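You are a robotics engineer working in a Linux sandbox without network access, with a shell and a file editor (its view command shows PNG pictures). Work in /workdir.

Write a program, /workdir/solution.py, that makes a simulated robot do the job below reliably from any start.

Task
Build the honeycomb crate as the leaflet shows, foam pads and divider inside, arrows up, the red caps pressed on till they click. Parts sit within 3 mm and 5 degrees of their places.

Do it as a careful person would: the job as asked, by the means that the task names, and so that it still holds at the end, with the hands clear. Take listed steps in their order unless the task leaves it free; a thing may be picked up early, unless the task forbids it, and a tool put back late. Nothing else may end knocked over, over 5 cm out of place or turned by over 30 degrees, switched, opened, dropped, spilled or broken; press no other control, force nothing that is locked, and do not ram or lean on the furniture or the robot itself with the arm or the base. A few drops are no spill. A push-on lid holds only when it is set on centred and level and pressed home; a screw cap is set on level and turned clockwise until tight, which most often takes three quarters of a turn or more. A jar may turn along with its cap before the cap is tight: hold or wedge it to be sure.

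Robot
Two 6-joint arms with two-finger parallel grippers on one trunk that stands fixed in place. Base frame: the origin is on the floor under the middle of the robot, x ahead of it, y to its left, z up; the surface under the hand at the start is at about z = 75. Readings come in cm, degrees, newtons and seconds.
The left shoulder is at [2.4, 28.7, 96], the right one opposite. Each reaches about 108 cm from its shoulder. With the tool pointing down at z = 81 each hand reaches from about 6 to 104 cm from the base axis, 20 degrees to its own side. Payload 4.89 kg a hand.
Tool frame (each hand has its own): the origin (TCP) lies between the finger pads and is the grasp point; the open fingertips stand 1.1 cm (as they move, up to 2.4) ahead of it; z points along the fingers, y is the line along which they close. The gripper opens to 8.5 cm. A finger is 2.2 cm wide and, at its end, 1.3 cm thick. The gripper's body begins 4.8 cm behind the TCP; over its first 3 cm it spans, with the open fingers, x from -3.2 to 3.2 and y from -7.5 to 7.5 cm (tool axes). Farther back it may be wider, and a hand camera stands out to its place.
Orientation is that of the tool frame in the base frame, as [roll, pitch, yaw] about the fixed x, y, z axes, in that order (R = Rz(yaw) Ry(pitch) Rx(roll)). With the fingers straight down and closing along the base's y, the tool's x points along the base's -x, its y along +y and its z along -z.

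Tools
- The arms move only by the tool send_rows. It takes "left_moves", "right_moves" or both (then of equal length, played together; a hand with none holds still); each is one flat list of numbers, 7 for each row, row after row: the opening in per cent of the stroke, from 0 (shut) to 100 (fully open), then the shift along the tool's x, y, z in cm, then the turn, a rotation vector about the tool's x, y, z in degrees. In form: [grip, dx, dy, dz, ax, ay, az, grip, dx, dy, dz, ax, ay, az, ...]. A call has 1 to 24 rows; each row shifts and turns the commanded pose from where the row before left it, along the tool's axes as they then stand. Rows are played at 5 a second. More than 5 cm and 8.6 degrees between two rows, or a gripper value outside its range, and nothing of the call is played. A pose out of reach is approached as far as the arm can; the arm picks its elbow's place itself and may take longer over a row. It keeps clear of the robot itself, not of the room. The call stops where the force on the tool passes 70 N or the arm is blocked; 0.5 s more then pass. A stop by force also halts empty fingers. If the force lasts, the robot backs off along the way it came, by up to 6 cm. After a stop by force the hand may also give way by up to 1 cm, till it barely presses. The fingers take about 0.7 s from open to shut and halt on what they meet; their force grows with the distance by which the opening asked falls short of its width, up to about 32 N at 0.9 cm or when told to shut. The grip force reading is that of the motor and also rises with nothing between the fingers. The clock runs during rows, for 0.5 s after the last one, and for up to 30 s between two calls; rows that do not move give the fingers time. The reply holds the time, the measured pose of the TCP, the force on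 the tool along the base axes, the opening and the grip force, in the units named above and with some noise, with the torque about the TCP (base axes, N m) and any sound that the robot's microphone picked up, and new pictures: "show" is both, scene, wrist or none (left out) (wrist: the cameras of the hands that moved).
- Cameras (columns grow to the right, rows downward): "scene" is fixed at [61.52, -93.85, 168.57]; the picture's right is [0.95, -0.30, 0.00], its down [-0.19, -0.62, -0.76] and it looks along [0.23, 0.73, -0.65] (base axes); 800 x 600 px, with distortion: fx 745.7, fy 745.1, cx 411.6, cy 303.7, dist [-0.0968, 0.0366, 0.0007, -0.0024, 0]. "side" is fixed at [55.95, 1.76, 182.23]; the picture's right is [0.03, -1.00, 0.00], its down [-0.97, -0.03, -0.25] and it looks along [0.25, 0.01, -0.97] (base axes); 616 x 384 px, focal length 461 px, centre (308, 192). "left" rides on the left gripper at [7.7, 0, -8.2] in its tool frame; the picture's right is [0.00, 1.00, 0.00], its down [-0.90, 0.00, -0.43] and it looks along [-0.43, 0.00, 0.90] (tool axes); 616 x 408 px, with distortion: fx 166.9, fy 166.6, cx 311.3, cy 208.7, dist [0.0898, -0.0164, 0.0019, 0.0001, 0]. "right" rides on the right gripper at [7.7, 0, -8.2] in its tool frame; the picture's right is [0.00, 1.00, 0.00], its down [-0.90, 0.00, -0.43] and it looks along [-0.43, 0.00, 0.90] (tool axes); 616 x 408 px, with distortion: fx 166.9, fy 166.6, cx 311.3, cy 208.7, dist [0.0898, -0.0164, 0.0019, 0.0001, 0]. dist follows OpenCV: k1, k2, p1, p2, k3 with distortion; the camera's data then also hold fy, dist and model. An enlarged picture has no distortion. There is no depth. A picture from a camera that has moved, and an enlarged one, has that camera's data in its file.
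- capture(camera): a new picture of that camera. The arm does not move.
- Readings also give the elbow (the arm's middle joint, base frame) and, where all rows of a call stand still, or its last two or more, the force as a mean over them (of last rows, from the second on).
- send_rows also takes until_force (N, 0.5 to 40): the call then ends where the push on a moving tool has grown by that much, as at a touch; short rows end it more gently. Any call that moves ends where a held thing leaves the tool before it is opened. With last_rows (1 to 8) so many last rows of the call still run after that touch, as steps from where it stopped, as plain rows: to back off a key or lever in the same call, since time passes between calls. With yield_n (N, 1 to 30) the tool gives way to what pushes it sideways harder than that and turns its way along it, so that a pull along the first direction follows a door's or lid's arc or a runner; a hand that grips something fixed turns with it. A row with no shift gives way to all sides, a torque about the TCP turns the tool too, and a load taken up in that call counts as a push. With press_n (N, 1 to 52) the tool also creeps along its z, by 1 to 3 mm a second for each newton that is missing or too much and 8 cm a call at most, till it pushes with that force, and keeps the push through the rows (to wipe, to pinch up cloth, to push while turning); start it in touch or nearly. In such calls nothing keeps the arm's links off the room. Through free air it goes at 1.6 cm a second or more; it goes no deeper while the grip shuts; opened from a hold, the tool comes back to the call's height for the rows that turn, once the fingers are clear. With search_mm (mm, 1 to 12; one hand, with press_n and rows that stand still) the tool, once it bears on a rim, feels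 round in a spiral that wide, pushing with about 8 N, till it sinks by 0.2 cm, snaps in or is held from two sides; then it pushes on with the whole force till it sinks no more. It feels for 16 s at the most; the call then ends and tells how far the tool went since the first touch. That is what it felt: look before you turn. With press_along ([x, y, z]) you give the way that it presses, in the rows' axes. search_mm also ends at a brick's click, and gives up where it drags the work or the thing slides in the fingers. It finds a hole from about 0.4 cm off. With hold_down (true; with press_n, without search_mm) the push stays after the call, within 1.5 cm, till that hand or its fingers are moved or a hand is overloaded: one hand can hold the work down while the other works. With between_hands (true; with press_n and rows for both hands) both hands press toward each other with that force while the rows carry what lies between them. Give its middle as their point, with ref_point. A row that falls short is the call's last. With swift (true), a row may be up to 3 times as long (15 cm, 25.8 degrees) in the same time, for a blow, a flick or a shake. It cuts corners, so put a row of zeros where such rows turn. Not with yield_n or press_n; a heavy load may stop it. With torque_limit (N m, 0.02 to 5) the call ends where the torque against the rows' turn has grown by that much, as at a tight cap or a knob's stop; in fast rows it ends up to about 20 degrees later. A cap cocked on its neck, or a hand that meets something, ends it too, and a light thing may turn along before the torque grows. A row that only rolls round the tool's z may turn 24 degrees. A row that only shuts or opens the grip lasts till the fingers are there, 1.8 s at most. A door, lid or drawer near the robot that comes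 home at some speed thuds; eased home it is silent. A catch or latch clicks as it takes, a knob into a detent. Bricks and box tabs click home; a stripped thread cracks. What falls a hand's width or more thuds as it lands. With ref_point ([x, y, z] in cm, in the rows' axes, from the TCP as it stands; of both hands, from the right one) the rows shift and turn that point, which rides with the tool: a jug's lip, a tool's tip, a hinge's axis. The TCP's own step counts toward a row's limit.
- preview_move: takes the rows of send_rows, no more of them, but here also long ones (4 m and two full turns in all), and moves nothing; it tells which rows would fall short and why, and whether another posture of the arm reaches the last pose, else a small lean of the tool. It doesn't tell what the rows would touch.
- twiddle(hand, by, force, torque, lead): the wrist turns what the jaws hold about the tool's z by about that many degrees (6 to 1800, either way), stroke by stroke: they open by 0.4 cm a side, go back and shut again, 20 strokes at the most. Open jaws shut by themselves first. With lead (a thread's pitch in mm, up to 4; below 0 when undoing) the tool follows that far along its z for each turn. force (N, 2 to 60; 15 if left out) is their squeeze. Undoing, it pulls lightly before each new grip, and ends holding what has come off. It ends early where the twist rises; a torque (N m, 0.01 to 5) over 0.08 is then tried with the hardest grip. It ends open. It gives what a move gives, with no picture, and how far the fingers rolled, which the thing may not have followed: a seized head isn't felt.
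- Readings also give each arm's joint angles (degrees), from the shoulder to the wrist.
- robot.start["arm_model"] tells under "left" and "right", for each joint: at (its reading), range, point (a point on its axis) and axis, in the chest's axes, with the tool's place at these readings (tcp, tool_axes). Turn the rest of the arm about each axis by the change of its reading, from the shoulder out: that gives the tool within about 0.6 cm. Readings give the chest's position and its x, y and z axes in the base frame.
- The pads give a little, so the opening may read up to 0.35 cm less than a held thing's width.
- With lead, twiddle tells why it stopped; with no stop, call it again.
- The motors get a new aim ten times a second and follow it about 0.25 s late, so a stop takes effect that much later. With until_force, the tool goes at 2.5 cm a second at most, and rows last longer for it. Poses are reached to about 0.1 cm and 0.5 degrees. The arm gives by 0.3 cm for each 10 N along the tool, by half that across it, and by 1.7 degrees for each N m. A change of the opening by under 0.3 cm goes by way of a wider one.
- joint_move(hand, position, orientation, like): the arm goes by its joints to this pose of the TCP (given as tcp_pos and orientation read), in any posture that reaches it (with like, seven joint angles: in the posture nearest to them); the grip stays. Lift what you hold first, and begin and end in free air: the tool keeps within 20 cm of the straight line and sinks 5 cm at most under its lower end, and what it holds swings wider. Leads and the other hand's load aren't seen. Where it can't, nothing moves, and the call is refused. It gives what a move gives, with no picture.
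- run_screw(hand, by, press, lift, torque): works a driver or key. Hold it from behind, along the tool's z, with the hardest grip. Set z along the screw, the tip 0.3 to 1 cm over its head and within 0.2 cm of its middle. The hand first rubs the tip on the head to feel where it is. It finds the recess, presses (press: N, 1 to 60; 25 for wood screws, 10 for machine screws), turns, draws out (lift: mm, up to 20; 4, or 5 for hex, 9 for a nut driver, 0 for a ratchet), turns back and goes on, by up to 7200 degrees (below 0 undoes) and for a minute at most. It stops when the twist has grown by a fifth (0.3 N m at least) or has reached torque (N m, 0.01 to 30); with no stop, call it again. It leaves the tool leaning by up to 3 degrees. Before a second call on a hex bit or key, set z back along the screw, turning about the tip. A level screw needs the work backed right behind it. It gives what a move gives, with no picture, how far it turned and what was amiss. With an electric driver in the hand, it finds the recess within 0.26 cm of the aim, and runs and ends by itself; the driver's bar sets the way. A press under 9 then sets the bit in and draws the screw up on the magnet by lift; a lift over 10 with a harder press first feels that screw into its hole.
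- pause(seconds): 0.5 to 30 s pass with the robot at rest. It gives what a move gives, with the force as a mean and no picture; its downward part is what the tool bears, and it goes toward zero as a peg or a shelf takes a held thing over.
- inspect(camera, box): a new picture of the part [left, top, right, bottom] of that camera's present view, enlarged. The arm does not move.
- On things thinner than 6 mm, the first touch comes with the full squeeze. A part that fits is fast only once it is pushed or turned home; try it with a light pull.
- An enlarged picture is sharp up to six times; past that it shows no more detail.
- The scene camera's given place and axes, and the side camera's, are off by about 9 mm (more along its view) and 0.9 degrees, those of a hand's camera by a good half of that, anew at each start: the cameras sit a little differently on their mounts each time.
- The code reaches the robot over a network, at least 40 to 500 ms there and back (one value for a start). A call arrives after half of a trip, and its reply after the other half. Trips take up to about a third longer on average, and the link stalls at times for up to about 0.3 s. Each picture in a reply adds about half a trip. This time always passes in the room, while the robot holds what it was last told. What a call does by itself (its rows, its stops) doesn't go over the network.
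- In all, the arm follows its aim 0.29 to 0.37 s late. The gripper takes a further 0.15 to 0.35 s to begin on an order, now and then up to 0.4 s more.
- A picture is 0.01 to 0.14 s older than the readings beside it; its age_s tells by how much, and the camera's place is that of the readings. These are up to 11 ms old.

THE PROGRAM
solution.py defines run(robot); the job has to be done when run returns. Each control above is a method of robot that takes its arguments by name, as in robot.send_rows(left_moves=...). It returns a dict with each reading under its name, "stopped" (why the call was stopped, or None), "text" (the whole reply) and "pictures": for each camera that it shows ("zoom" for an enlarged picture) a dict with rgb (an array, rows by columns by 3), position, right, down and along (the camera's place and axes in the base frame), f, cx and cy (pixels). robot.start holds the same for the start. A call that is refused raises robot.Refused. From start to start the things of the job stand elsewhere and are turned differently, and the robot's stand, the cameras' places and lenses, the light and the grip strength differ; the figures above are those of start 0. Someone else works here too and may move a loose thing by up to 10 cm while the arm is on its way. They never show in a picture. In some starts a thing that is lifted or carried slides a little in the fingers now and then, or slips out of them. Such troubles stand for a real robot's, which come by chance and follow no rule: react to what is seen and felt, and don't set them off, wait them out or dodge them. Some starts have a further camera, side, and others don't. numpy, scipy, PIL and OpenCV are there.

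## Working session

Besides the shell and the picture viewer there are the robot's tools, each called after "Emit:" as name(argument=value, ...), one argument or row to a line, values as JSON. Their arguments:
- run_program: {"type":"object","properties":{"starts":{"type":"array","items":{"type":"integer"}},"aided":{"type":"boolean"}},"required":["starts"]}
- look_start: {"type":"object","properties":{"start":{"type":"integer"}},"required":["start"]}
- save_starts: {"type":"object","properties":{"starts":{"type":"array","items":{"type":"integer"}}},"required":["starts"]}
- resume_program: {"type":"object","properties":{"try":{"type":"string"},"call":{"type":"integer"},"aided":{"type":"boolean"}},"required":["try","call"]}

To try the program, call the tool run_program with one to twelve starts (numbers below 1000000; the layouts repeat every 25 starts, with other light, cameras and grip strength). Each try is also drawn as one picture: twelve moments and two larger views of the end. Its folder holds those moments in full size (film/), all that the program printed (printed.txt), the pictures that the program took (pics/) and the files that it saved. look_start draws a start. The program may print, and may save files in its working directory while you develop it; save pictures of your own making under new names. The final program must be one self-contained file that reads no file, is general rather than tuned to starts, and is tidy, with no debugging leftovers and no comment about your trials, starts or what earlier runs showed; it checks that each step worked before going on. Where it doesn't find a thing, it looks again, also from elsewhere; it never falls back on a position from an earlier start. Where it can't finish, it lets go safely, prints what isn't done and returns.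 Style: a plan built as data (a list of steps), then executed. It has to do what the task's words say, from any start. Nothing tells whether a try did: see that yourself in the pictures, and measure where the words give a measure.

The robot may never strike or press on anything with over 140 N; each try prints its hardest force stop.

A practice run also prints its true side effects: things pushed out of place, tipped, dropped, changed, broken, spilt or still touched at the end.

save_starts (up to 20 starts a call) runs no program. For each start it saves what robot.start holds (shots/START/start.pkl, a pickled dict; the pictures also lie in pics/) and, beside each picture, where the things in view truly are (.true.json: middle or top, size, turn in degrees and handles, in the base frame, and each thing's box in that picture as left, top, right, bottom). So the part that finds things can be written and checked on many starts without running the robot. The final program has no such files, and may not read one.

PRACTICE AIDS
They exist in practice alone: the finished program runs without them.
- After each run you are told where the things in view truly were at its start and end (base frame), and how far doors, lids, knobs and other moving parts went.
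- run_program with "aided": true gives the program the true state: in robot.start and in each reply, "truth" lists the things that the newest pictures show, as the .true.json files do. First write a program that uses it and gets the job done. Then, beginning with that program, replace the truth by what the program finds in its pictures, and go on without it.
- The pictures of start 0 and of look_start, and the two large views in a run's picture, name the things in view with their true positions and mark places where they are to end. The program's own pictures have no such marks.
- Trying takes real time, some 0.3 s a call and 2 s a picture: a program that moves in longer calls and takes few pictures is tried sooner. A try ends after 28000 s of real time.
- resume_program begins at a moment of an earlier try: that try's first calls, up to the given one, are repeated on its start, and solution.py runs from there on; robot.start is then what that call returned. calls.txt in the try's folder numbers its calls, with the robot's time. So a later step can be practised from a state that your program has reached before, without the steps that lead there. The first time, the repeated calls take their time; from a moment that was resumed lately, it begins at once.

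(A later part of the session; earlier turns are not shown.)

```bash
cd /workdir; cat src/g_choice.py src/h_handler.py
```

```text
# ---------------------------------------------------------------- choosing a grasp

APPROACH = 2.5              # a part pauses this far above its guides, to be looked at
CAUGHT = 0.5                # so deep in its guides, a part can no longer fall
STANDOFF = 9.0              # a hand waits this far back to take a part from the other


@dataclass
class Target:
    """Poses at any of which a part may be set down."""
    poses: np.ndarray
    entry: float = 0.0      # height over them at which it meets its guides
    drop: float = 0.0       # height over them at which it is let go

    @property
    def highest(self):
        """The greatest height at which the part may be let go."""
        return max(self.entry - CAUGHT - 0.1, 0.5)


@dataclass
class Grasp:
    """Which hand takes which thing in what way, and where it brings it."""
    hand: Hand
    thing: Thing
    grips: Grips
    tool: np.ndarray        # in the thing's frame
    goal: np.ndarray
    entry: float
    cost: float


def strain(hand, tools, rise=4.0):
    """How awkward each pose is for the arm, which must be able to rise from it."""
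    slack = np.minimum(hand.slack(tools), hand.slack(shift(z=rise) @ tools))
    tilt = np.degrees(np.arccos(-tools[:, 2, 2].clip(-1, 1)))
    costs = (0.02 * tilt + 0.12 * (6 - slack).clip(0) + 0.4 * (2.5 - slack).clip(0)
             + 0.01 * (np.abs(hand.rolls(tools)) - 110).clip(0) + 1.5 * (-tools[:, 2, 0]).clip(0))
    return np.where(slack < 0.3, np.inf, costs)


class Stops:
    """Tool poses at a thing. Their room is checked only as they come into question."""

    def __init__(self, cell, hand, thing, tools, openings, rise=4.0):
        self.hand, self.tools, self.leaflets = hand, tools, cell.leaflets
        self.passage = cell.prospect(hand, thing, openings)
        corners = gripper_boxes(max(openings)).corners().reshape(-1, 3)
        lowest = tools[:, 2, 3] + (tools[:, 2, :3] @ corners[ConvexHull(corners).vertices].T).min(1)
        self.costs = np.where(lowest < cell.bench + 0.2, np.inf, strain(hand, tools, rise))
        self.checked = np.isinf(self.costs)

    def check(self, indices):
        indices = np.unique(indices[~self.checked[indices]])
        self.checked[indices] = True
        for height in (0, 0.7, 2.2, 4.5):
            indices = indices[np.isfinite(self.costs[indices])]
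            if not len(indices):
                return
            gaps = self.passage.gaps(raised(self.tools[indices], height))
            self.costs[indices] += np.where(gaps < 0.2, np.inf, 0.5 * (0.9 - gaps).clip(0))
        behind = self.hand.body(self.tools[indices], WIDE).gaps(self.leaflets)
        self.costs[indices] += 0.3 * (1 - behind).clip(0)

    def best(self, extra=0.0):
        """The index of the cheapest pose, and its cost."""
        while True:
            order = np.argsort(self.costs + extra)[:60]
            if self.checked[order[0]]:
                return order[0], (self.costs + extra)[order[0]]
            self.check(order)


def easiest(cell, hand, thing, grips, target, chance, limit):
    """The cheapest of these grips that suits both ends of the carry, if it is under the limit."""
    picks = Stops(cell, hand, thing, thing.pose @ grips.tools, (grips.opening, grips.width))
    usable = np.nonzero(picks.costs + grips.costs < limit)[0]
    if not len(usable):
        return None
    goals, count = target.poses, len(usable)
    tools = shift(z=target.drop) @ goals[:, None] @ grips.tools[usable]
    places = Stops(cell, hand, thing, tools.reshape(-1, 4, 4), (grips.release, grips.width),
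                   max(4, target.entry + APPROACH - target.drop))
    lengths = np.array([difference(thing.pose, goal) for goal in goals]) @ (0.02, 0.004)
    fixed = grips.costs[usable] + RANDOM.uniform(0, chance, count) + lengths[:, None]
    fixed += 0.01 * abs(thing.middle[1] - hand.shoulder[1])
    for _ in range(200):
        costs = fixed + picks.costs[usable] + places.costs.reshape(-1, count)
        ways = np.argsort(costs.min(0))[:40]
        ends = costs.argmin(0)[ways]
        if costs.min() >= limit:
            break
        if picks.checked[usable[ways[0]]] and places.checked[ends[0] * count + ways[0]]:
            return Grasp(hand, thing, grips, grips.tools[usable[ways[0]]], goals[ends[0]],
                         target.entry, costs.min())
        picks.check(usable[ways])
        places.check((ends * count + ways)[np.isfinite(picks.costs[usable[ways]])])
    return None


def can_carry(cell, grasp):
    load = Load(grasp.thing, inv(grasp.tool), grasp.grips.width, grasp.grips.release)
    passage = cell.prospect(grasp.hand, grasp.thing, [load.width], load)
    return bool(passage.route(passage.freed(grasp.thing.pose @ grasp.tool),
                              shift(z=grasp.entry + APPROACH) @ grasp.goal @ grasp.tool))


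def best_grasp(cell, things, targets, chance):
    """The easiest way to bring one of the things to the first target that allows it, or None.

    Chance blurs the costs, so that a way that has failed need not be chosen again.
    """
    for target in targets:
        for blur in (chance, chance + 1, chance + 3, chance + 6):
            best = None
            for grips, thing, hand in itertools.product(GRIPS[things[0].shape], things, cell.hands):
                limit = best.cost if best else np.inf
                best = easiest(cell, hand, thing, grips, target, blur, limit) or best
            if not best:
                break
            if can_carry(cell, best):
                return best
    return None


def second_grips(cell, giver, target):
    """The costs, families and poses of the other hand's grips that keep clear of the giver's.

    Those that suit the target are best, and else those that leave the top of the part free.
    """
    load, taker = giver.load, cell.other(giver)
    giving = Boxes.join([gripper_boxes(load.release).at(inv(load.hold) @ shift(z=-back))
                         for back in (0, 3)])
    for grips in GRIPS[load.thing.shape]:
        clear = gripper_boxes(grips.opening).at(grips.tools).gaps(giving, far=1.0) > 0.7
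        tools = grips.tools[clear]
        places = Stops(cell, taker, load.thing, (target.poses[:, None] @ tools).reshape(-1, 4, 4),
                       (grips.release, grips.width), target.entry + APPROACH)
        places.check(np.arange(len(places.tools)))
        costs = np.minimum(places.costs.reshape(len(target.poses), -1).min(0), 10 + tools[:, 2, 3])
        yield from zip(costs + grips.costs[clear], itertools.repeat(grips), tools)


def can_meet(cell, giver, pose, grips, tool):
    """Whether both hands get to a meeting, and the giver away from it."""
    load, taker = giver.load, cell.other(giver)
    fixed, taking = [cell.room(), *cell.solids()], pose @ load.hold @ tool
    waiting, leaving = taking @ shift(z=-STANDOFF), pose @ shift(z=-STANDOFF)

    def passage(hand, opening, *obstacles):
        return Passage(hand, Boxes.join(fixed + list(obstacles)), [opening])

    giving, held = giver.boxes_at(pose, load.release), taker.boxes_at(taking, grips.width)
    burden = giver.burden(pose)
    return (passage(taker, grips.opening, giving).least_gap([waiting, taking]) > 0.6
            and passage(giver, load.release, held).least_gap([pose, leaving]) > 0.6
            and cell.passage(giver).route(giver.pose, pose)
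            and passage(taker, WIDE, giving, *burden).route(taker.pose, waiting)
            and passage(giver, WIDE, held, *burden).route(leaving, cell.lookout(giver)))


def best_meeting(cell, giver, target, chance):
    """Where over the bench one hand holds out its load, and how the other is to take it."""
    load, taker = giver.load, cell.other(giver)
    ways = sorted(second_grips(cell, giver, target),
                  key=lambda way: way[0] + RANDOM.uniform(0, 1 + chance))[:300]
    steps = RANDOM.uniform((-8, -22, 12, -75, -75, -180), (0, 14, 26, 75, 75, 180), (800, 6))
    poses = (shift(*cell.base.pose[:3, 3]) @ twist(steps * (1, 1, 1, 1, 1, 0))
             @ twist(steps * (0, 0, 0, 0, 0, 1)) @ leaning(0, 0)
             @ shift(*-apply(load.hold, load.thing.shape.middle)))
    roomy = cell.passage(giver).gaps(poses) > 2.5
    own = np.where(roomy, strain(giver, poses) + 0.05 * steps[:, 2], np.inf)
    costs = [cost + own + strain(taker, poses @ load.hold @ tool) for cost, _, tool in ways]
    order = np.argsort(np.ravel(costs))[:min(20000, np.isfinite(costs).sum())]
    passage = Passage(taker, Boxes.join([cell.room(), *cell.solids()]), [WIDE])
    for batch in np.array_split(order, 40):
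        offers = [(poses[index % len(poses)], *ways[index // len(poses)][1:]) for index in batch]
        takings = np.reshape([pose @ load.hold @ tool for pose, _, tool in offers], (-1, 4, 4))
        room = np.minimum(passage.gaps(takings), passage.gaps(takings @ shift(z=-STANDOFF)))
        for offer in itertools.islice(itertools.compress(offers, room > 1.5), 8):
            if can_meet(cell, giver, *offer):
                return offer
    raise Trouble(f'the {load.thing.shape.name} cannot be passed to the other hand')


# ---------------------------------------------------------------- handling one part

HANDOVERS = 4               # at most, to get a better hold of a part
ACROSS = np.array([(0, 0), (0, 0.28), (0, -0.28)])  # offsets at which a part feels for its guides
AROUND = np.r_[ACROSS, 0.14 * np.array(SIGNS) * (1.73, 1)]


class Handler(Finder):
    """Takes parts, sets them down, presses and shoves them, and looks at the outcome."""

    def __init__(self, robot):
        super().__init__(robot)
        self.troubles, self.moves = 0, 0    # in the present step of the plan

    @property
    def chance(self):
        """How freely to choose: the longer a step takes, the more other ways are tried."""
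        return 0.3 * self.troubles + 0.2 * max(0, self.moves - 3)

    def views_of(self, hand, shape, *poses):
        """The part as the working hand sees it, and with the crate as the other hand does."""
        points = np.concatenate([apply(pose, shape.vertices) for pose in poses])
        points = np.r_[points + 1.5, points - 1.5]
        crate = apply(self.base.pose, BASE.vertices)
        return [self.picture(hand, points), self.picture(self.other(hand), np.r_[points, crate])]

    def confirm(self, hand, thing):
        """Looks once more at a part from just above it, in case it has been moved."""
        view = self.picture(hand, around(thing.middle, thing.shape.radius + 2))
        matcher = Matcher(thing.shape, [view], self.solids(thing))
        spin = np.array([0, 0, 0, 0, 0, thing.shape is not CAP or abs(thing.pose[2, 2]) < 0.9])
        near = matcher.fit(thing.pose, (0.4, 0.4, 0, 0, 0, 0) + 2 * spin, tries=500)
        rivals = matcher.look_alikes(near.pose)
        if thing.shape not in STANDING:
            rivals.append(matcher.fit(thing.pose, (3, 3, 0, 0, 0, 0) + 12 * spin))
        if not near.likely or max(rivals, key=Fit.merit).beats(near, 0.15):
            thing.state = 'lost'
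            raise Trouble(f'the {thing.shape.name} is not where it was')
        thing.pose = near.pose

    def grab(self, hand, thing, grips, tool, clear):
        """Moves in from the clear pose and shuts the fingers; tells whether they hold the part."""
        aim = thing.pose @ tool
        hand.settle(clear)
        if not hand.feel(shift(*0.3 * unit((clear - aim)[:3, 3])) @ aim):
            hand.settle(aim)
        arrived = hand.pose
        if difference(arrived, aim)[0] < 0.35:
            hand.set_grip(0)
        if abs(hand.opening - grips.width) > 0.45:
            hand.set_grip(grips.opening)
            hand.feel(clear)
            return False
        hold = shift(*(inv(arrived) @ aim)[:3, 3] * (1, 0, 1)) @ inv(tool)
        hand.load = Load(thing, hold, hand.opening, grips.release)
        thing.state, thing.pushes, thing.fast = 'held', 0, False
        return True

    def pick(self, grasp):
        hand, thing, tool = grasp.hand, grasp.thing, grasp.tool
        self.watch(self.other(hand))
        self.travel(hand, hovering(thing.pose @ tool, thing), grasp.grips.opening)
        self.confirm(hand, thing)
        if not self.grab(hand, thing, grasp.grips, tool, hovering(thing.pose @ tool, thing)):
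            thing.state = 'lost'
            raise Trouble(f'the fingers did not get hold of the {thing.shape.name}')
        self.lift(hand)

    def hand_over(self, giver, target):
        """Passes the load to the other hand; returns the hand that then holds it."""
        taker, load, thing = self.other(giver), giver.load, giver.load.thing
        self.park(taker)
        pose, grips, tool = best_meeting(self, giver, target, self.chance)
        self.travel(giver, pose)
        middle, radius = apply(giver.pose @ load.hold, thing.shape.middle), thing.shape.radius + 2
        views = self.survey(taker, middle, radius, 2)
        if not self.measure_hold(giver, views + [self.picture(giver, around(middle, radius, 12))]):
            return giver
        thing.pose = giver.pose @ load.hold
        aim = thing.pose @ tool
        clear = aim @ shift(z=-STANDOFF)
        room = Passage(taker, giver.boxes_at(giver.pose, load.release), [grips.opening])
        if room.least_gap([clear, aim]) < 0.2:
            return giver
        self.travel(taker, clear, grips.opening)
        if difference(taker.pose, clear)[0] > 1 or not self.grab(taker, thing, grips, tool, clear):
            return giver
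        giver.load = None
        giver.set_grip(load.release)
        giver.feel(giver.pose @ shift(z=-STANDOFF), force=10)
        self.watch(giver)
        return taker

    def lift(self, hand):
        """Draws the load up till it is clear of everything."""
        if hand.feel(self.passage(hand).freed(hand.pose), force=20):
            raise Trouble(f'the {hand.load.thing.shape.name} is caught')

    def measure_hold(self, hand, views):
        """Finds how the load sits in the fingers, where it may have slid."""
        load, tool = hand.load, hand.pose
        shape = load.thing.shape
        matcher = Matcher(shape, views, self.solids())
        swing = {PAD: (12, 4, 1.5), CAP: (0, 0, 0)}.get(shape, (2, 4, 1.5))
        fit = matcher.fit(tool @ load.hold, (0.6, 0.2, 0.6, *swing), tool)
        slid = matcher.fit(tool @ load.hold, (2.5, 0.3, 2.5, swing[0], 25, 2), tool, 5000)
        if shape is not CAP:
            fit = max(fit, slid, key=Fit.merit)
        elif np.greater(difference(fit.pose, slid.pose), (0.5, 9)).any() and slid.beats(fit, 0.08):
            fit = slid
        rival = max([fit, *matcher.look_alikes(fit.pose)], key=Fit.merit)
        fit = rival if rival.beats(fit, 0.06) else fit
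        fit = fit if shape is CAP else matcher.right_way(fit, 0.3)
        if fit.good:
            seen = inv(tool) @ fit.pose
            doubtful = shape is POST and np.less(difference(load.hold, seen), (0.7, 3)).all()
            load.hold = midway(load.hold, seen) if doubtful else seen
        return fit.good

    def follow_base(self, views):
        """The base has some play in its jig, and takes along what is built on it."""
        fit = Matcher(BASE, views, self.solids(self.base)).fit(
            self.base.pose, (0.2, 0.2, 0, 0, 0, 0.6), tries=300)
        change = fit.pose @ inv(self.base.pose) if fit.good else np.eye(4)
        for thing in [self.base, *self.things]:
            if thing.state == 'built':
                thing.pose = change @ thing.pose
        return change

    def lowest(self, hand, goal):
        """How near to its goal the hand has room to bring the load, and to let go of it."""
        heights = np.arange(0, WALL_HEIGHT + 1, 0.05)
        passage = self.prospect(hand, hand.load.thing, (hand.load.width, hand.load.release))
        room = passage.gaps(lifted(heights) @ goal @ inv(hand.load.hold))
        return heights[np.argmax(np.r_[room[:-1] > 0.15, True])]

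    def lower(self, hand, goal, entry, floor):
        """Feels the load into its guides and down toward its goal; tells whether it went in."""
        shape, hold = hand.load.thing.shape, hand.load.hold
        frame = shift(*goal[:3, 3]) @ turn(z=heading(goal[:3, 1]) - 90)
        offset, clicks = np.zeros(2), self.link.clicks

        def tool(height, along=0.0, lean=0.0):
            there = frame @ shift(along + offset[0], offset[1], height) @ turn(y=lean)
            return there @ inv(frame) @ goal @ inv(hold)

        def height():
            return (hand.pose @ hold)[2, 3] - goal[2, 3]

        def dip(upper, lower):
            hand.feel(tool(*upper))
            hand.settle(tool(*upper), hold[:3, 3])
            hand.feel(tool(*lower))
            tipping = shape not in (POST, CAP) and hand.force[2] > 2.5
            return not entry or height() < lower[0] + 0.35 and not tipping

        stages = [([max(entry, floor) + 0.4], [max(entry - 0.9, floor, 0.3)])]
        if entry == WALL_HEIGHT:    # one end, then the other, then past the end of the divider
            lean = math.degrees(0.9 / shape.size[0])
            way = max((1, -1), key=lambda way: hand.slack(tool(entry, 0, way * lean)[None])[0])
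            stages = [((entry + 0.85, -0.35 * way, way * lean), (entry, -0.35 * way, way * lean)),
                      ((entry, 0.25 * way, way * lean), (entry - 0.6, 0.25 * way)),
                      ([DIVIDER.size[2] + 0.5], [DIVIDER.size[2] - 0.7])]
        for stage in stages:
            trials = offset + (AROUND if shape in (POST, CAP, LID) else ACROSS)
            for offset in trials:
                if dip(*stage) or self.link.clicks > clicks:
                    break
            else:
                return False
        if floor > 0.3:
            hand.settle(tool(floor), hold[:3, 3])
            return True
        force = 4 if not entry else 18 if shape is CAP else 8
        for level in [*np.arange(height() - 0.7, 0.6, -3), -0.4]:
            if hand.feel(tool(level), force=force):
                break
        return height() < 0.5 or entry in (0, WALL_HEIGHT) or self.link.clicks > clicks

    def let_go(self, hand):
        load, hand.load = hand.load, None
        load.thing.pose, load.thing.state = hand.pose @ load.hold, 'loose'
        hand.set_grip(load.release)
        hand.feel(hovering(hand.pose, load.thing), force=10)

    def ready(self, hand, target):
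        """The hand and the goal for a load, which changes hands till its hold allows a goal."""
        shape = hand.load.thing.shape
        for attempt in range(1 + HANDOVERS * (shape in STANDING)):
            hand = self.hand_over(hand, target) if attempt else hand
            for goal in target.poses:
                above = shift(z=target.entry + APPROACH) @ goal @ inv(hand.load.hold)
                if hand.slack(above[None])[0] > -0.3 and self.lowest(hand, goal) <= target.highest:
                    self.watch(self.other(hand))
                    return hand, goal
        raise Trouble(f'the {shape.name} cannot be set down as it is held')

    def deliver(self, hand, goal, entry):
        """Brings the load to a goal on the base, in the rack or on the bench, and lets go."""
        thing, clicks = hand.load.thing, self.link.clicks
        on_base = goal[2, 3] > self.base.pose[2, 3] - 1 and self.over_base(goal[:3, 3])
        for attempt in range(4):
            target = Target(thing.shape.alike(goal), entry)
            hand, goal = self.ready(hand, target)
            hold = hand.load.hold
            self.travel(hand, shift(z=entry + APPROACH) @ goal @ inv(hold))
            views = self.views_of(hand, thing.shape, hand.pose @ hold)
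            if on_base:
                goal = self.follow_base(views) @ goal
            seen = self.measure_hold(hand, views) or attempt > 0
            floor = self.lowest(hand, goal)
            if not seen or difference(hold, hand.load.hold)[1] > 6 or floor > target.highest:
                continue
            if self.lower(hand, goal, entry, floor):
                self.let_go(hand)
                thing.fast = self.link.clicks > clicks
                return self.examine(hand, thing, goal)
            self.lift(hand)
        raise Trouble(f'the {thing.shape.name} cannot be set down where it is to go')

    def assess(self, thing, views, goal):
        """Finds where near its goal a part has come to rest."""
        shape = thing.shape
        matcher = Matcher(shape, views, self.solids(thing))
        spin = 4 * (shape is not CAP or abs(goal[2, 2]) < 0.9)
        seated = matcher.fit(goal, (0.6, 0.6, 0, 0, 0, spin), tries=500)
        fit = max((matcher.fit(pose, (0.6, 0.6, 0.8, 4, 4, spin)) for pose in (goal, thing.pose)),
                  key=Fit.merit)
        proud = fit.beats(seated, 0.1) and not (thing.fast or shape.sits(fit.pose, goal))
        return fit if proud else seated

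    def examine(self, hand, thing, goal):
        fit = self.assess(thing, self.views_of(hand, thing.shape, thing.pose, goal), goal)
        if fit.edges < 0.55 or fit.colour < 0.3:
            thing.state = 'lost'
            raise Trouble(f'the {thing.shape.name} is not where it was left')
        thing.pose = fit.pose

    def poke(self, thing, tools, stroke, force, extra=0.0):
        """Moves the shut fingers of the better placed hand by a stroke, from one of the poses.

        Returns that hand and how much of the stroke it made, or nothing if neither has room.
        """
        thing.pushes += 1
        ways = []
        for hand in self.hands:
            starts = Stops(self, hand, thing, tools, [0])
            ends = Stops(self, hand, thing, shift(*stroke * (1, 1, 0)) @ tools, [0])
            ends.check(np.arange(len(tools)))
            ways.append((*starts.best(ends.costs + extra), hand))
        index, cost, hand = min(ways, key=lambda way: way[1])
        if cost == np.inf:
            return None, 0.0
        start, above = tools[index], hovering(tools[index], thing)
        self.watch(self.other(hand))
        self.travel(hand, above, 0)
        if not hand.feel(start):
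            hand.settle(start)
            hand.feel(shift(*stroke) @ start, force=force)
        made = (hand.pose - start)[:3, 3] @ unit(stroke)
        hand.feel(shift(*-0.6 * unit(stroke)) @ hand.pose, force=20)
        hand.feel(raised(hand.pose, above[2, 3] + 1 - hand.pose[2, 3]), force=10)
        return hand, made

    def press(self, thing, goal):
        """Pushes a part home, and feels how far down it is then."""
        top = apply(thing.pose, (0, 0, thing.shape.size[2])) + 0.6 * UP
        depth = top[2] - apply(goal, (0, 0, thing.shape.size[2]))[2]
        tools = shift(*top) @ spun(24) @ leaning(0, 0) @ shift(z=-fingertip(0))
        clicks = self.link.clicks
        hand, made = self.poke(thing, tools, -UP * (depth + 1.2), 25)
        if hand:
            thing.fast = self.link.clicks > clicks or abs(made - depth) < 0.3
            self.examine(hand, thing, goal)

    def shove(self, thing, way, aside=0.0):
        """Slides a part by a level vector, pushing so far aside of its middle; returns the hand."""
        frame = shift(*thing.middle) @ turn(z=heading(way))
        outline = apply(inv(frame) @ thing.pose, thing.shape.vertices)
        near = outline[np.abs(outline[:, 1] - aside) < np.abs(outline[:, 1] - aside).min() + 3]
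        face = near[near[:, 0] < near[:, 0].min() + 0.6]
        tools = np.array([leaning(azimuth, 0) @ turn(x, y) for azimuth in (0, 180)
                          for x, y in [(0, 0), (20, 0), (-20, 0), (35, 0), (-35, 0), (0, 25),
                                       (0, -25)]])
        tips = np.array([apply(tool, block(-1.1, 1.1, -0.72, 0.72, 1.4, 2.4)) for tool in tools])
        tools[:, :3, 3] = np.c_[face[:, 0].min() - 0.6 - tips[..., 0].max(1),
                                aside - tips[..., 1].mean(1), -tips[..., 2].min(1)]
        top = face[:, 2].max()
        levels = np.linspace(max(outline[:, 2].min() + 0.35, top - 1.65), top - 0.15, 4)
        tools = (frame @ lifted(levels)[:, None] @ tools).reshape(-1, 4, 4)
        hand, _ = self.poke(thing, tools, way + 0.6 * unit(way), 8, np.repeat(levels, len(tips)))
        if hand:
            thing.pose = shift(*way) @ thing.pose
        return hand
```

```bash
cd /workdir; cat src/i_builder.py src/j_plan.py; cat dev/wrap.py dev/drop.py
```

```text
# ---------------------------------------------------------------- building

ROUNDS = 24                 # of moves, for one step of the plan
PATIENCE = 8                # with troubles, for one step of the plan
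ENTRY = {PAD: RAIL_HEIGHT, POST: PEG_HEIGHT, DIVIDER: RAIL_HEIGHT, LONG_WALL: WALL_HEIGHT,
         SHORT_WALL: WALL_HEIGHT, LID: PIN_TOP - WALL_HEIGHT,
         CAP: PIN_TOP - WALL_HEIGHT - LID_THICKNESS}
PLAY = {PAD: (0.16, 0.18, 2.5), DIVIDER: (0.2, 0.6, 6)}     # along, across and askew
GUIDED_PLAY = 0.6, 0.6, 6   # a part that looks no farther off is held in place by its guides
TIPPED = (20, 36, 90, 108)  # at such angles a cap may be let go, to turn it over by stages


class Builder(Handler):
    """Brings the parts to their places, and puts right what goes wrong."""

    def __init__(self, robot):
        super().__init__(robot)
        self.assigned, self.shaken = [], False

    def best_grasp(self, things, targets):
        for thing in things:
            if thing.shape is CAP:
                self.orient(thing)
        return best_grasp(self, things, targets, self.chance)

    def orient(self, cap):
        """Of a round cap's poses, takes the one from which the grips lean a useful way."""
        outward = cap.middle - self.nearer_hand(cap.middle).shoulder
        outward = apply(turn(z=RANDOM.normal(0, 30 * self.chance)), outward * (1, 1, 0))
        way = -UP if abs(cap.pose[2, 2]) < 0.9 else outward
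        spins = cap.pose @ spun(360)
        cap.pose = spins[np.argmax(spins[:, :3, 0] @ way)]

    def transfer(self, grasp):
        self.pick(grasp)
        self.deliver(grasp.hand, grasp.goal, grasp.entry)

    def free_spots(self, thing, count):
        """Points on the bench with room for a part, the handiest first."""
        cells = np.mgrid[-4:23, -10:41].reshape(2, -1).T
        spots = np.c_[cells + self.base.pose[:2, 3], np.full(len(cells), self.bench)]
        probes = Boxes.spanning((0, 0, 0, 0, 0.5, 6)).at(twist(np.pad(spots, ((0, 0), (0, 3)))))
        room = probes.gaps(Boxes.join(self.solids(thing)), far=20.0)
        beside = probes.gaps(self.base.boxes, far=20.0)
        reach = np.linalg.norm(spots - self.hands[0].shoulder, axis=1)
        wanted = thing.shape.radius + 2.5
        merit = np.minimum(room, wanted) + 0.7 * np.minimum(beside, 9) - 0.1 * reach
        merit += RANDOM.uniform(0, 0.01 + self.chance, len(spots))
        chosen = []
        for index in np.argsort(-merit):
            if all(np.linalg.norm(spots[index] - spot) > 3 for spot in chosen):
                chosen.append(spots[index])
            if len(chosen) == count:
                break
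        return chosen

    def rests(self, thing):
        """Where a part can be left for a while: upright, or for a cap also on its side."""
        shape = thing.shape
        others = [other.boxes for other in [self.base, *self.things]
                  if other is not thing and other.state in ('loose', 'built')]
        if shape in STANDING:
            family = BOARDS if shape in BOARDS else [POST]
            homes = np.array([other.home for other in self.things if other.shape in family])
            poses = (homes[:, None] @ spun(4 // shape.turns)).reshape(-1, 4, 4)
            groups, entry = [poses], PEG_HEIGHT if shape is POST else RAIL_HEIGHT
        else:
            feet = np.concatenate([shift(*spot) @ spun(12) for spot in self.free_spots(thing, 3)])
            tipped = [np.concatenate([feet @ shape.lying(turn(y=sign * angle)) for sign in (1, -1)])
                      for angle in TIPPED]
            groups, entry = [feet] + (tipped if shape is CAP else []), 0.0
            others += self.fixtures
        groups = [poses[shape.solids.at(poses).gaps(Boxes.join(others)) > 0.7] for poses in groups]
        return [Target(poses, entry) for poses in groups if len(poses)]

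    def shelve(self, hand):
        """Leaves the load at the handiest rest."""
        load, thing = hand.load, hand.load.thing
        for target in self.rests(thing):
            stops = Stops(self, hand, thing, target.poses @ inv(load.hold),
                          (load.width, load.release))
            index, cost = stops.best(RANDOM.uniform(0, self.chance, len(target.poses)))
            if cost < np.inf or thing.shape in STANDING:
                self.lift(hand)
                return self.deliver(hand, target.poses[index], target.entry)

    def lay_down(self, hand):
        """Lowers the load onto the bench just as it is held."""
        thing = hand.load.thing
        for spot in [*self.free_spots(thing, 8), thing.home[:3, 3]]:
            way = spot - apply(hand.pose @ hand.load.hold, thing.shape.middle)
            above = shift(*way + (thing.shape.radius + 6) * UP) @ hand.pose
            if self.passage(hand).route(hand.pose, above):
                self.travel(hand, above)
                break
        if apply(hand.pose @ hand.load.hold, thing.shape.middle)[0] > self.front + 6:
            hand.feel(shift(z=self.bench - hand.pose[2, 3]) @ hand.pose, force=4)
            self.let_go(hand)

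    def empty_hands(self):
        """Puts down whatever is held, to be looked at afresh."""
        things = [hand.load.thing for hand in self.hands if hand.load]
        for way in (self.shelve, self.shelve, self.lay_down, self.lay_down):
            for hand in self.hands:
                if hand.load:
                    with suppress(Trouble):
                        way(hand)
        for thing in things:
            if thing.state == 'held':
                raise Trouble(f'the {thing.shape.name} cannot be put down', 2)
            thing.state = 'lost'

    def recover(self):
        """Empties the hands, finds what has gone astray, and sees if the crate has suffered."""
        self.empty_hands()
        for thing in self.things:
            if thing.state == 'lost':
                self.shaken |= thing.place is not None
                self.relocate(thing)
        if self.shaken:
            self.review()

    def review(self):
        """Looks over the parts that are built in; those that have moved count as loose again."""
        built = [thing for thing in self.assigned if thing.state == 'built']
        if any(thing.shape is LID for thing in built):
            built = [thing for thing in built if thing.shape in (LID, CAP)]
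        views = self.look(apply(self.base.pose, (0, 0, 4)), 16, 3) if built else []
        self.shaken = False
        if views:
            self.follow_base(views)
        for thing in built:
            matcher = Matcher(thing.shape, views, self.solids(thing))
            fit = matcher.fit(thing.pose, (0.3, 0.3, 0.2, 1, 1, 1), tries=300)
            if fit.count > 100 and max(fit.edges, matcher.judge(thing.pose).edges) < 0.6:
                thing.state, thing.fast = 'lost', False
            elif fit.count > 100 and thing.shape in PLAY:
                fit = matcher.fit(thing.pose, (0.6, 0.6, 0, 0, 0, 4), tries=500)
                if fit.beats(matcher.judge(thing.pose), 0.15):
                    thing.pose, thing.state, thing.pushes = fit.pose, 'loose', 0

    def dislodge(self, thing):
        """Shoves a part that no hand can take toward the robot and into the open."""
        axes = thing.pose[:3, :2].T
        bearing = heading(axes[np.abs(axes[:, 2]).argmin()])
        ways = 4 * (turn(z=bearing) @ spun(4))[:, :3, 0]
        ahead = thing.middle[0] + ways[:, 0] - self.base.pose[0, 3]
        others = Boxes.join(self.solids(thing))
        room = thing.boxes.at(twist(np.pad(ways + 0.3 * UP, ((0, 0), (0, 3))))).gaps(others)
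        merit = np.minimum(room, 3) - 0.5 * ways[:, 0] + RANDOM.uniform(0, self.troubles, 4)
        usable = (room > 0) & (ahead > -8) & ((ahead < 15) | (ways[:, 0] < 1))
        for index in np.argsort(-merit):
            hand = usable[index] and self.shove(thing, ways[index])
            if hand:
                return self.confirm(hand, thing)
        raise Trouble(f'no hand can get at the {thing.shape.name}')

    def bring(self, things, place):
        """Sets one of the things in a place, or at least gets it into a better pose for that."""
        shape = things[0].shape
        poses, entry = shape.alike(self.base.pose @ place), ENTRY[shape]
        drops = [0.65 * (shape is PAD), entry - CAUGHT - 0.15]
        grasp = self.best_grasp(things, [Target(poses, entry, drop) for drop in drops])
        if not grasp and shape in STANDING:
            aloft = self.base.pose[:3, 3] + (-8, -12, 22) - things[0].middle
            grasp = self.best_grasp(things[:1], [Target(shift(*aloft) @ things[0].pose[None])])
            grasp = grasp and replace(grasp, goal=poses[0], entry=entry)
        elif not grasp:
            grasp = self.best_grasp(things[:1], self.rests(things[0]))
        thing = grasp.thing if grasp else things[0]
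        if thing.place is None:
            for other in things:
                other.place = None
            thing.place = place
            self.assigned = [other for other in self.assigned if other not in things] + [thing]
        if grasp:
            self.transfer(grasp)
        else:
            self.dislodge(thing)

    def spares(self, shape):
        return [thing for thing in self.things if thing.shape is shape and thing.place is None]

    def goal_of(self, thing):
        goals = thing.shape.alike(self.base.pose @ thing.place)
        return min(goals, key=lambda goal: difference(goal, thing.pose)[1])

    def true_up(self, thing, goal):
        """Shoves a pad or the divider at the spot where it is farthest off."""
        ends = np.array([(5, 0, 0), (-5, 0, 0)])
        (along, first, _), (_, second, _) = apply(inv(goal) @ thing.pose, ends) - ends
        errors = [(along, 0, 0)] + [(first, 1, 5), (second, 1, -5)] * (thing.shape is PAD)
        off, axis, spot = max(errors, key=lambda error: abs(error[0]))
        hand = self.shove(thing, -off * goal[:3, axis], spot * np.sign(off))
        if hand:
            self.examine(hand, thing, goal)

    def advance(self, thing):
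        """Does the next thing that a part needs to sit in its place."""
        shape, goal = thing.shape, self.goal_of(thing)
        off = np.abs(apply(inv(goal), thing.middle) - shape.middle)
        askew = difference(goal, thing.pose)[1] * (shape is not CAP)
        play = np.array(PLAY.get(shape, GUIDED_PLAY)) * (1 + 0.25 * min(thing.pushes, 3))
        down = thing.fast or shape is not CAP and shape.sits(thing.pose, goal)
        guided = off[:2].max() < 0.6 and off[2] < ENTRY[shape] - CAUGHT and tilt_of(thing.pose) < 15
        if down and (np.r_[off[:2], askew] < play).all():
            thing.state = 'built'
        elif down and shape in PLAY and off.max() < 3 and askew < 25 and thing.pushes < 6:
            self.true_up(thing, goal)
        elif guided and shape is not PAD and not thing.pushes:
            self.press(thing, goal)
        else:
            others = [] if self.over_base(thing.middle) else self.spares(shape)
            self.bring([thing, *others], thing.place)

    def persist(self, next_move):
        """Makes moves till none is left, first of all for parts that are not yet in place."""
        self.troubles = 0
        for moves in range(ROUNDS):
            self.moves = moves
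            try:
                self.recover()
                unsettled = [thing for thing in self.assigned if thing.state != 'built']
                if any(thing.state == 'lost' for thing in unsettled):
                    continue
                if unsettled:
                    self.advance(unsettled[0])
                elif not next_move():
                    return
            except Trouble as trouble:
                self.troubles += trouble.weight
                if self.troubles >= PATIENCE:
                    raise
                print(f'{trouble}; trying again')
        raise Trouble('too many attempts have failed')

    def fit_part(self, shape, place):
        """Takes a loose part of the shape and sets it in its place on the base."""
        def next_move():
            if any(thing.place is place for thing in self.assigned):
                return False
            self.bring(self.spares(shape), place)
            return True

        self.persist(next_move)

    def bring_near(self, shape):
        """Moves parts out from behind the base, where the crate would shut the hand out."""
        def next_move():
            behind = [thing for thing in self.things if thing.shape is shape
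                      and thing.middle[1] < self.base.pose[1, 3] + 19]
            if behind:
                thing = max(behind, key=lambda thing: thing.middle[1])
                grasp = self.best_grasp([thing], self.rests(thing))
                if grasp:
                    self.transfer(grasp)
                else:
                    self.dislodge(thing)
            return behind

        self.persist(next_move)

    def check(self):
        """Looks over the crate and puts right what has moved."""
        self.shaken = True
        self.persist(lambda: False)

    def withdraw(self):
        """Lets go of everything and takes the hands away."""
        steps = [self.empty_hands, *[partial(self.park, hand) for hand in self.hands * 2]]
        for step in steps:
            try:
                step()
            except Trouble as trouble:
                print(trouble)


# ---------------------------------------------------------------- the plan

CORNERS = [shift(x * PEG_X, y * PEG_Y) @ turn(z=angle)
           for x, y, angle in ((1, 1, 180), (1, -1, 90), (-1, 1, 270), (-1, -1, 0))]
CHECK = ('look over the crate', Builder.check)


def fitting(title, shape, places):
    return [(title, Builder.fit_part, shape, place) for place in places]


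ASSEMBLY = [
    *fitting('lay a foam pad', PAD, [shift(0, side * PAD_OFFSET) for side in (-1, 1)]),
    ('bring the caps within reach', Builder.bring_near, CAP),
    *fitting('set a corner post', POST, CORNERS),
    *fitting('stand the divider', DIVIDER, [shift()]),
    CHECK,
    *fitting('slide in a long wall', LONG_WALL, [shift(0, side * PEG_Y) for side in (-1, 1)]),
    CHECK,
    *fitting('slide in a short wall', SHORT_WALL,
             [shift(side * PEG_X) @ turn(z=90) for side in (1, -1)]),
    CHECK,
    *fitting('put on the lid', LID, [shift(z=WALL_HEIGHT)]),
    *fitting('press on a cap', CAP,
             [corner @ shift(z=WALL_HEIGHT + LID_THICKNESS) for corner in CORNERS]),
    CHECK,
]

PLAN = [
    ('find the base', Builder.find_base),
    ('find the parts', Builder.find_parts,
     [step[2] for step in ASSEMBLY if step[1] is Builder.fit_part]),
    *ASSEMBLY,
]


def run(robot):
    builder = Builder(robot)
    for number, (title, action, *arguments) in enumerate(PLAN):
        try:
            action(builder, *arguments)
        except Exception as trouble:
            print(f'Stopped: {trouble}. Not done:', '; '.join(step[0] for step in PLAN[number:]))
            break
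    else:
        print('The crate is built.')
    builder.withdraw()

# ======================= development wrapper (not part of the final program)
import pickle as _pk, time as _tm, traceback as _tb
np.set_printoptions(precision=2,suppress=True,linewidth=170)
class _D: views=[]; fits=[]; moves=[]; n=0; truth=None; t0=_tm.process_time(); w0=_tm.time(); cell=None
def _show(T): return np.r_[T[:3,3],Rotation.from_matrix(T[:3,:3]).as_euler('xyz',degrees=True)]
class _Robot:
    def __init__(s,r): s.r=r; s.start=r.start; s.Refused=r.Refused
    def __getattr__(s,name):
        def call(**kw):
            if _tm.time()-_D.w0>globals().get('_WALL',2100): raise RuntimeError('out of time')
            out=getattr(s.r,name)(**kw); _D.n+=1
            if name=='send_rows': _D.moves.append((kw,{k:out[k] for k in out if k.endswith(('tcp_pos','orientation','ft_force','width','stopped'))}))
            if name=='inspect': _D.truth=out.get('truth')
            if name=='send_rows':
                h='left' if 'left_moves' in kw else 'right'
                heard=[l for l in out['text'].split('\n') if l.startswith('heard')]
                F=np.array(out[h+'_ft_force']); heard+=[l[l.find('can:'):] for l in out['text'].split('\n') if 'as far as the arm can' in l]
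                _D.log.write(f"{_D.n} t={out['clock']} {h} rows={len(kw[h+'_moves'])//7} {kw.get('until_force','')} p={out[h+'_tcp_pos']} o={out[h+'_orientation']} w={out[h+'_width']} F={F} {out['stopped'] or ''} {heard or ''}\n"); _D.log.flush()
                if (heard and 'snap' not in str(heard)) or (out['stopped'] and 'until_force' not in kw) or np.linalg.norm(F)>20: print(f'  #{_D.n}',h,out[h+'_tcp_pos'],F,(out['stopped'] or '')[:70],heard)
            return out
        return call
_vi=View.__init__
def _view_init(self,picture,camera,tool,body):
    _vi(self,picture,camera,tool,body); self.id=len(_D.views); self.truth=_D.truth
    _D.views.append(dict(pic={k:v for k,v in picture.items() if k!='rgb'},tool=tool,body=(body.frames,body.half),balance=camera.balance,error=camera.error.copy(),truth=_D.truth,call=_D.n,side=[h.side for h in _D.cell.hands if h.camera is camera][0]))
    cv2.imwrite(f'v{self.id}.png',picture['rgb'][:,:,::-1])
View.__init__=_view_init
_ci=Cell.__init__
def _cell_init(self,robot): _D.cell=self; _ci(self,robot)
Cell.__init__=_cell_init
_NAMES={'post':'corner post','cap':'corner cap','pad':'foam pad','lid':'crate lid','divider':'white divider'}
def _err(shape,pose,views):
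    c=apply(pose,shape.middle); ts=[]
    for v in views:
        t=v.truth or []; t=t['things'] if isinstance(t,dict) else t
        ts+=[x for x in t if x['name']==_NAMES.get(shape.name,shape.name)]
    if not ts: return ''
    t=min(ts,key=lambda t:np.linalg.norm(c-t['centre'])); return f"err {c-t['centre']} tilt {tilt_of(pose):.1f}/{t['tilt']}"
_mi=Matcher.__init__
def _m_init(self,shape,views,others=()): _mi(self,shape,views,others); self.others=others
Matcher.__init__=_m_init
_mf=Matcher.fit; _md=Matcher.discover
def _rec(self,kind,f,**kw):
    _D.fits.append(dict(kind=kind,shape=self.shape.name,views=[v.id for v in self.views],errors=[v.camera.error.copy() for v in self.views],others=[(b.frames,b.half) for b in self.others],result=f.pose,edges=f.edges,colour=f.colour,call=_D.n,**kw))
    _D.log.write(f'   fit{len(_D.fits)-1} {kind} {self.shape.name} v{[v.id for v in self.views]} {_show(f.pose)} e={f.edges:.2f} c={f.colour:.2f} {_err(self.shape,f.pose,self.views)}\n')
def _m_fit(self,pose,spread,pivot=None,tries=1500):
    f=_mf(self,pose,spread,pivot,tries)
    if not getattr(self,'quiet',0): _rec(self,'fit',f,pose=pose,spread=spread,pivot=pivot,tries=tries)
    return f
def _m_disc(self,seeds,spread,count):
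    self.quiet=1; fs=_md(self,seeds,spread,count); self.quiet=0
    for f in fs[:2]:
        if f is fs[0] or f.good: _rec(self,'discover',f,spread=spread)
    return fs
Matcher.fit=_m_fit; Matcher.discover=_m_disc
_mh=Handler.measure_hold
def _mh2(self,hand,views):
    h=hand.load.hold; r=_mh(self,hand,views); d=difference(h,hand.load.hold); _D.log.write(f'   hold {hand.load.thing.shape.name} {r} {d[0]:.2f} {d[1]:.1f} {"SLID" if d[0]>.9 or d[1]>4 else ""}\n'); return r
Handler.measure_hold=_mh2
_SN={s.name:s for s in (BASE,POST,LID,PAD,CAP,*BOARDS)}
def _state():
    c=_D.cell
    return dict(call=_D.n,step=_D.step,cams={h.side:(h.camera.error.copy(),h.camera.balance) for h in c.hands},base=c.base.pose.copy() if c.base else None,bench=c.bench,
      things=[(t.shape.name,t.pose.copy(),t.home.copy(),t.state) for t in c.things],extra=[{k:v for k,v in vars(t).items() if k not in('shape','pose','home','state')} for t in c.things],fixtures=[(b.frames,b.half) for b in c.fixtures],
      hands={h.side:(h.grip,h.aim.copy(),h.load and (c.things.index(h.load.thing),h.load.hold.copy(),h.load.width,h.load.release)) for h in c.hands},
      readings={k:v for k,v in c.link.readings.items() if k not in ('pictures','truth')})
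def _restore(c,s):
    for h in c.hands: h.camera.error,h.camera.balance=s['cams'][h.side]
    c.base=Thing(BASE,s['base'],s['base'],'built'); c.bench=s['base'][2,3]-DECK_HEIGHT
    c.things=[Thing(_SN[n],p,hm,st) for n,p,hm,st in s['things']]
    for t,e in zip(c.things,s.get('extra',[])): vars(t).update(e)
    hs=[t.pose for t in c.things]
    for t in c.things: t.pose=t.home
    c.fixtures=[]; c.add_fixtures()
    for t,p in zip(c.things,hs): t.pose=p
    for h in c.hands:
        if 'hands' in s:
            h.grip,h.aim,ld=s['hands'][h.side]; h.load=ld and Load(c.things[ld[0]],*ld[1:])
_D.states=[]; _D.step=0
def _stepped(k,title,action):
    def go(*a):
        _D.step=k; _D.states.append(_state()); _D.log.write(f'== {k} {title}\n'); return action(*a)
    return go
PLAN[:]=[(s[0],_stepped(k,s[0],s[1]),*s[2:]) for k,s in enumerate(PLAN)]
_print=print
import warnings as _wn, sys as _sys; _wn.filterwarnings('ignore',message='Gimbal')
def print(*a):
    if 'Stopped' in str(a[0]):
        a=(a[0],) if isinstance(_sys.exc_info()[1],Trouble) else (a[0],_tb.format_exc()[-900:])
    _D.log.write('## '+' '.join(map(str,a))+'\n'); _D.log.flush(); _D.cell and _D.states.append(_state()); _D.np=getattr(_D,'np',0)+1
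    if _D.np<globals().get('_NP',10) or str(a[0])=='calls' or 'Stopped' in str(a[0]) or 'Traceback' in str(a[0]): _print(*a)
_run=run
def run(robot):
    _D.log=open('log.txt','w')
    try: globals().get('_script',_run)(_Robot(robot))
    except Exception: print(_tb.format_exc()[-1500:])
    finally:
        c=_D.cell
        _pk.dump(dict(states=_D.states,moves=_D.moves,views=_D.views,fits=_D.fits,cams={h.side:(h.camera.error,h.camera.balance) for h in c.hands},base=c.base.pose if c.base else None,things=[(t.shape.name,t.pose,t.home,t.state) for t in c.things]),open('rec.pkl','wb'))

# ---- practice harness: lets go of a carried part at a random moment
_WALL=3000; _NP=6
_DROP=globals().get('_DROP',{'long wall':0.5,'short wall':0.5,'divider':0.5,'post':0.1,'lid':0.4})
_H=dict(done=set(),rng=None,plan=None)
_pick0=Handler.pick; _play0=Link.play
def _pick(self,grasp):
    if _H['rng'] is None: _H['rng']=np.random.default_rng(int(abs(self.link.robot.start['left_tcp_pos'][0]*1000+self.link.robot.start['right_tcp_pos'][1]*77777))+globals().get('_SEED',0))
    _H['plan']=None; r=_H['rng']
    if id(grasp.thing) not in _H['done']:
        _H['done'].add(id(grasp.thing))
        if r.uniform()<_DROP.get(grasp.thing.shape.name,0): _H['plan']=r.uniform(0.1,1.05)
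    _pick0(self,grasp)
def _play(self,side,rows,**guards):
    hand=[h for h in _D.cell.hands if h.side==side][0]
    if hand.load and _H['plan'] and len(rows)>4 and not guards:
        k=min(len(rows),int(_H['plan']*len(rows))); _H['plan']=None; g=100*(hand.load.width+1.2)/WIDE
        rows=[list(r) for r in rows[:min(k+4,22)]]+[[0,0,0,0,0,0,0]]*1
        for r in rows[max(0,k-1):-1]: r[0]=g
        rows.insert(-1,[g,0,0,0,0,0,0])
        s=_play0(self,side,rows); _play0(self,side,[[g,0,0,0,0,0,0]]*4); _play0(self,side,[[0,0,0,0,0,0,0]])
        _D.log.write(f'## DROP {hand.load.thing.shape.name} row {k}\n'); return 'left the'
    return _play0(self,side,rows,**guards)
Handler.pick=_pick; Link.play=_play
def _script(robot):
    b=Builder(robot); out=[]
    for title,action,*args in PLAN:
        try: action(b,*args)
        except Trouble as t:
            print(f'Stopped: {t}')
            bad=[x for x in b.assigned if x.state!='built']
            if not bad or any(x.shape not in (*BOARDS,CAP) for x in bad) or any(h.load for h in b.hands): break
            for x in bad:
                b.assigned.remove(x); x.state='built' if x.state=='loose' else 'gone'
    b.withdraw()
```

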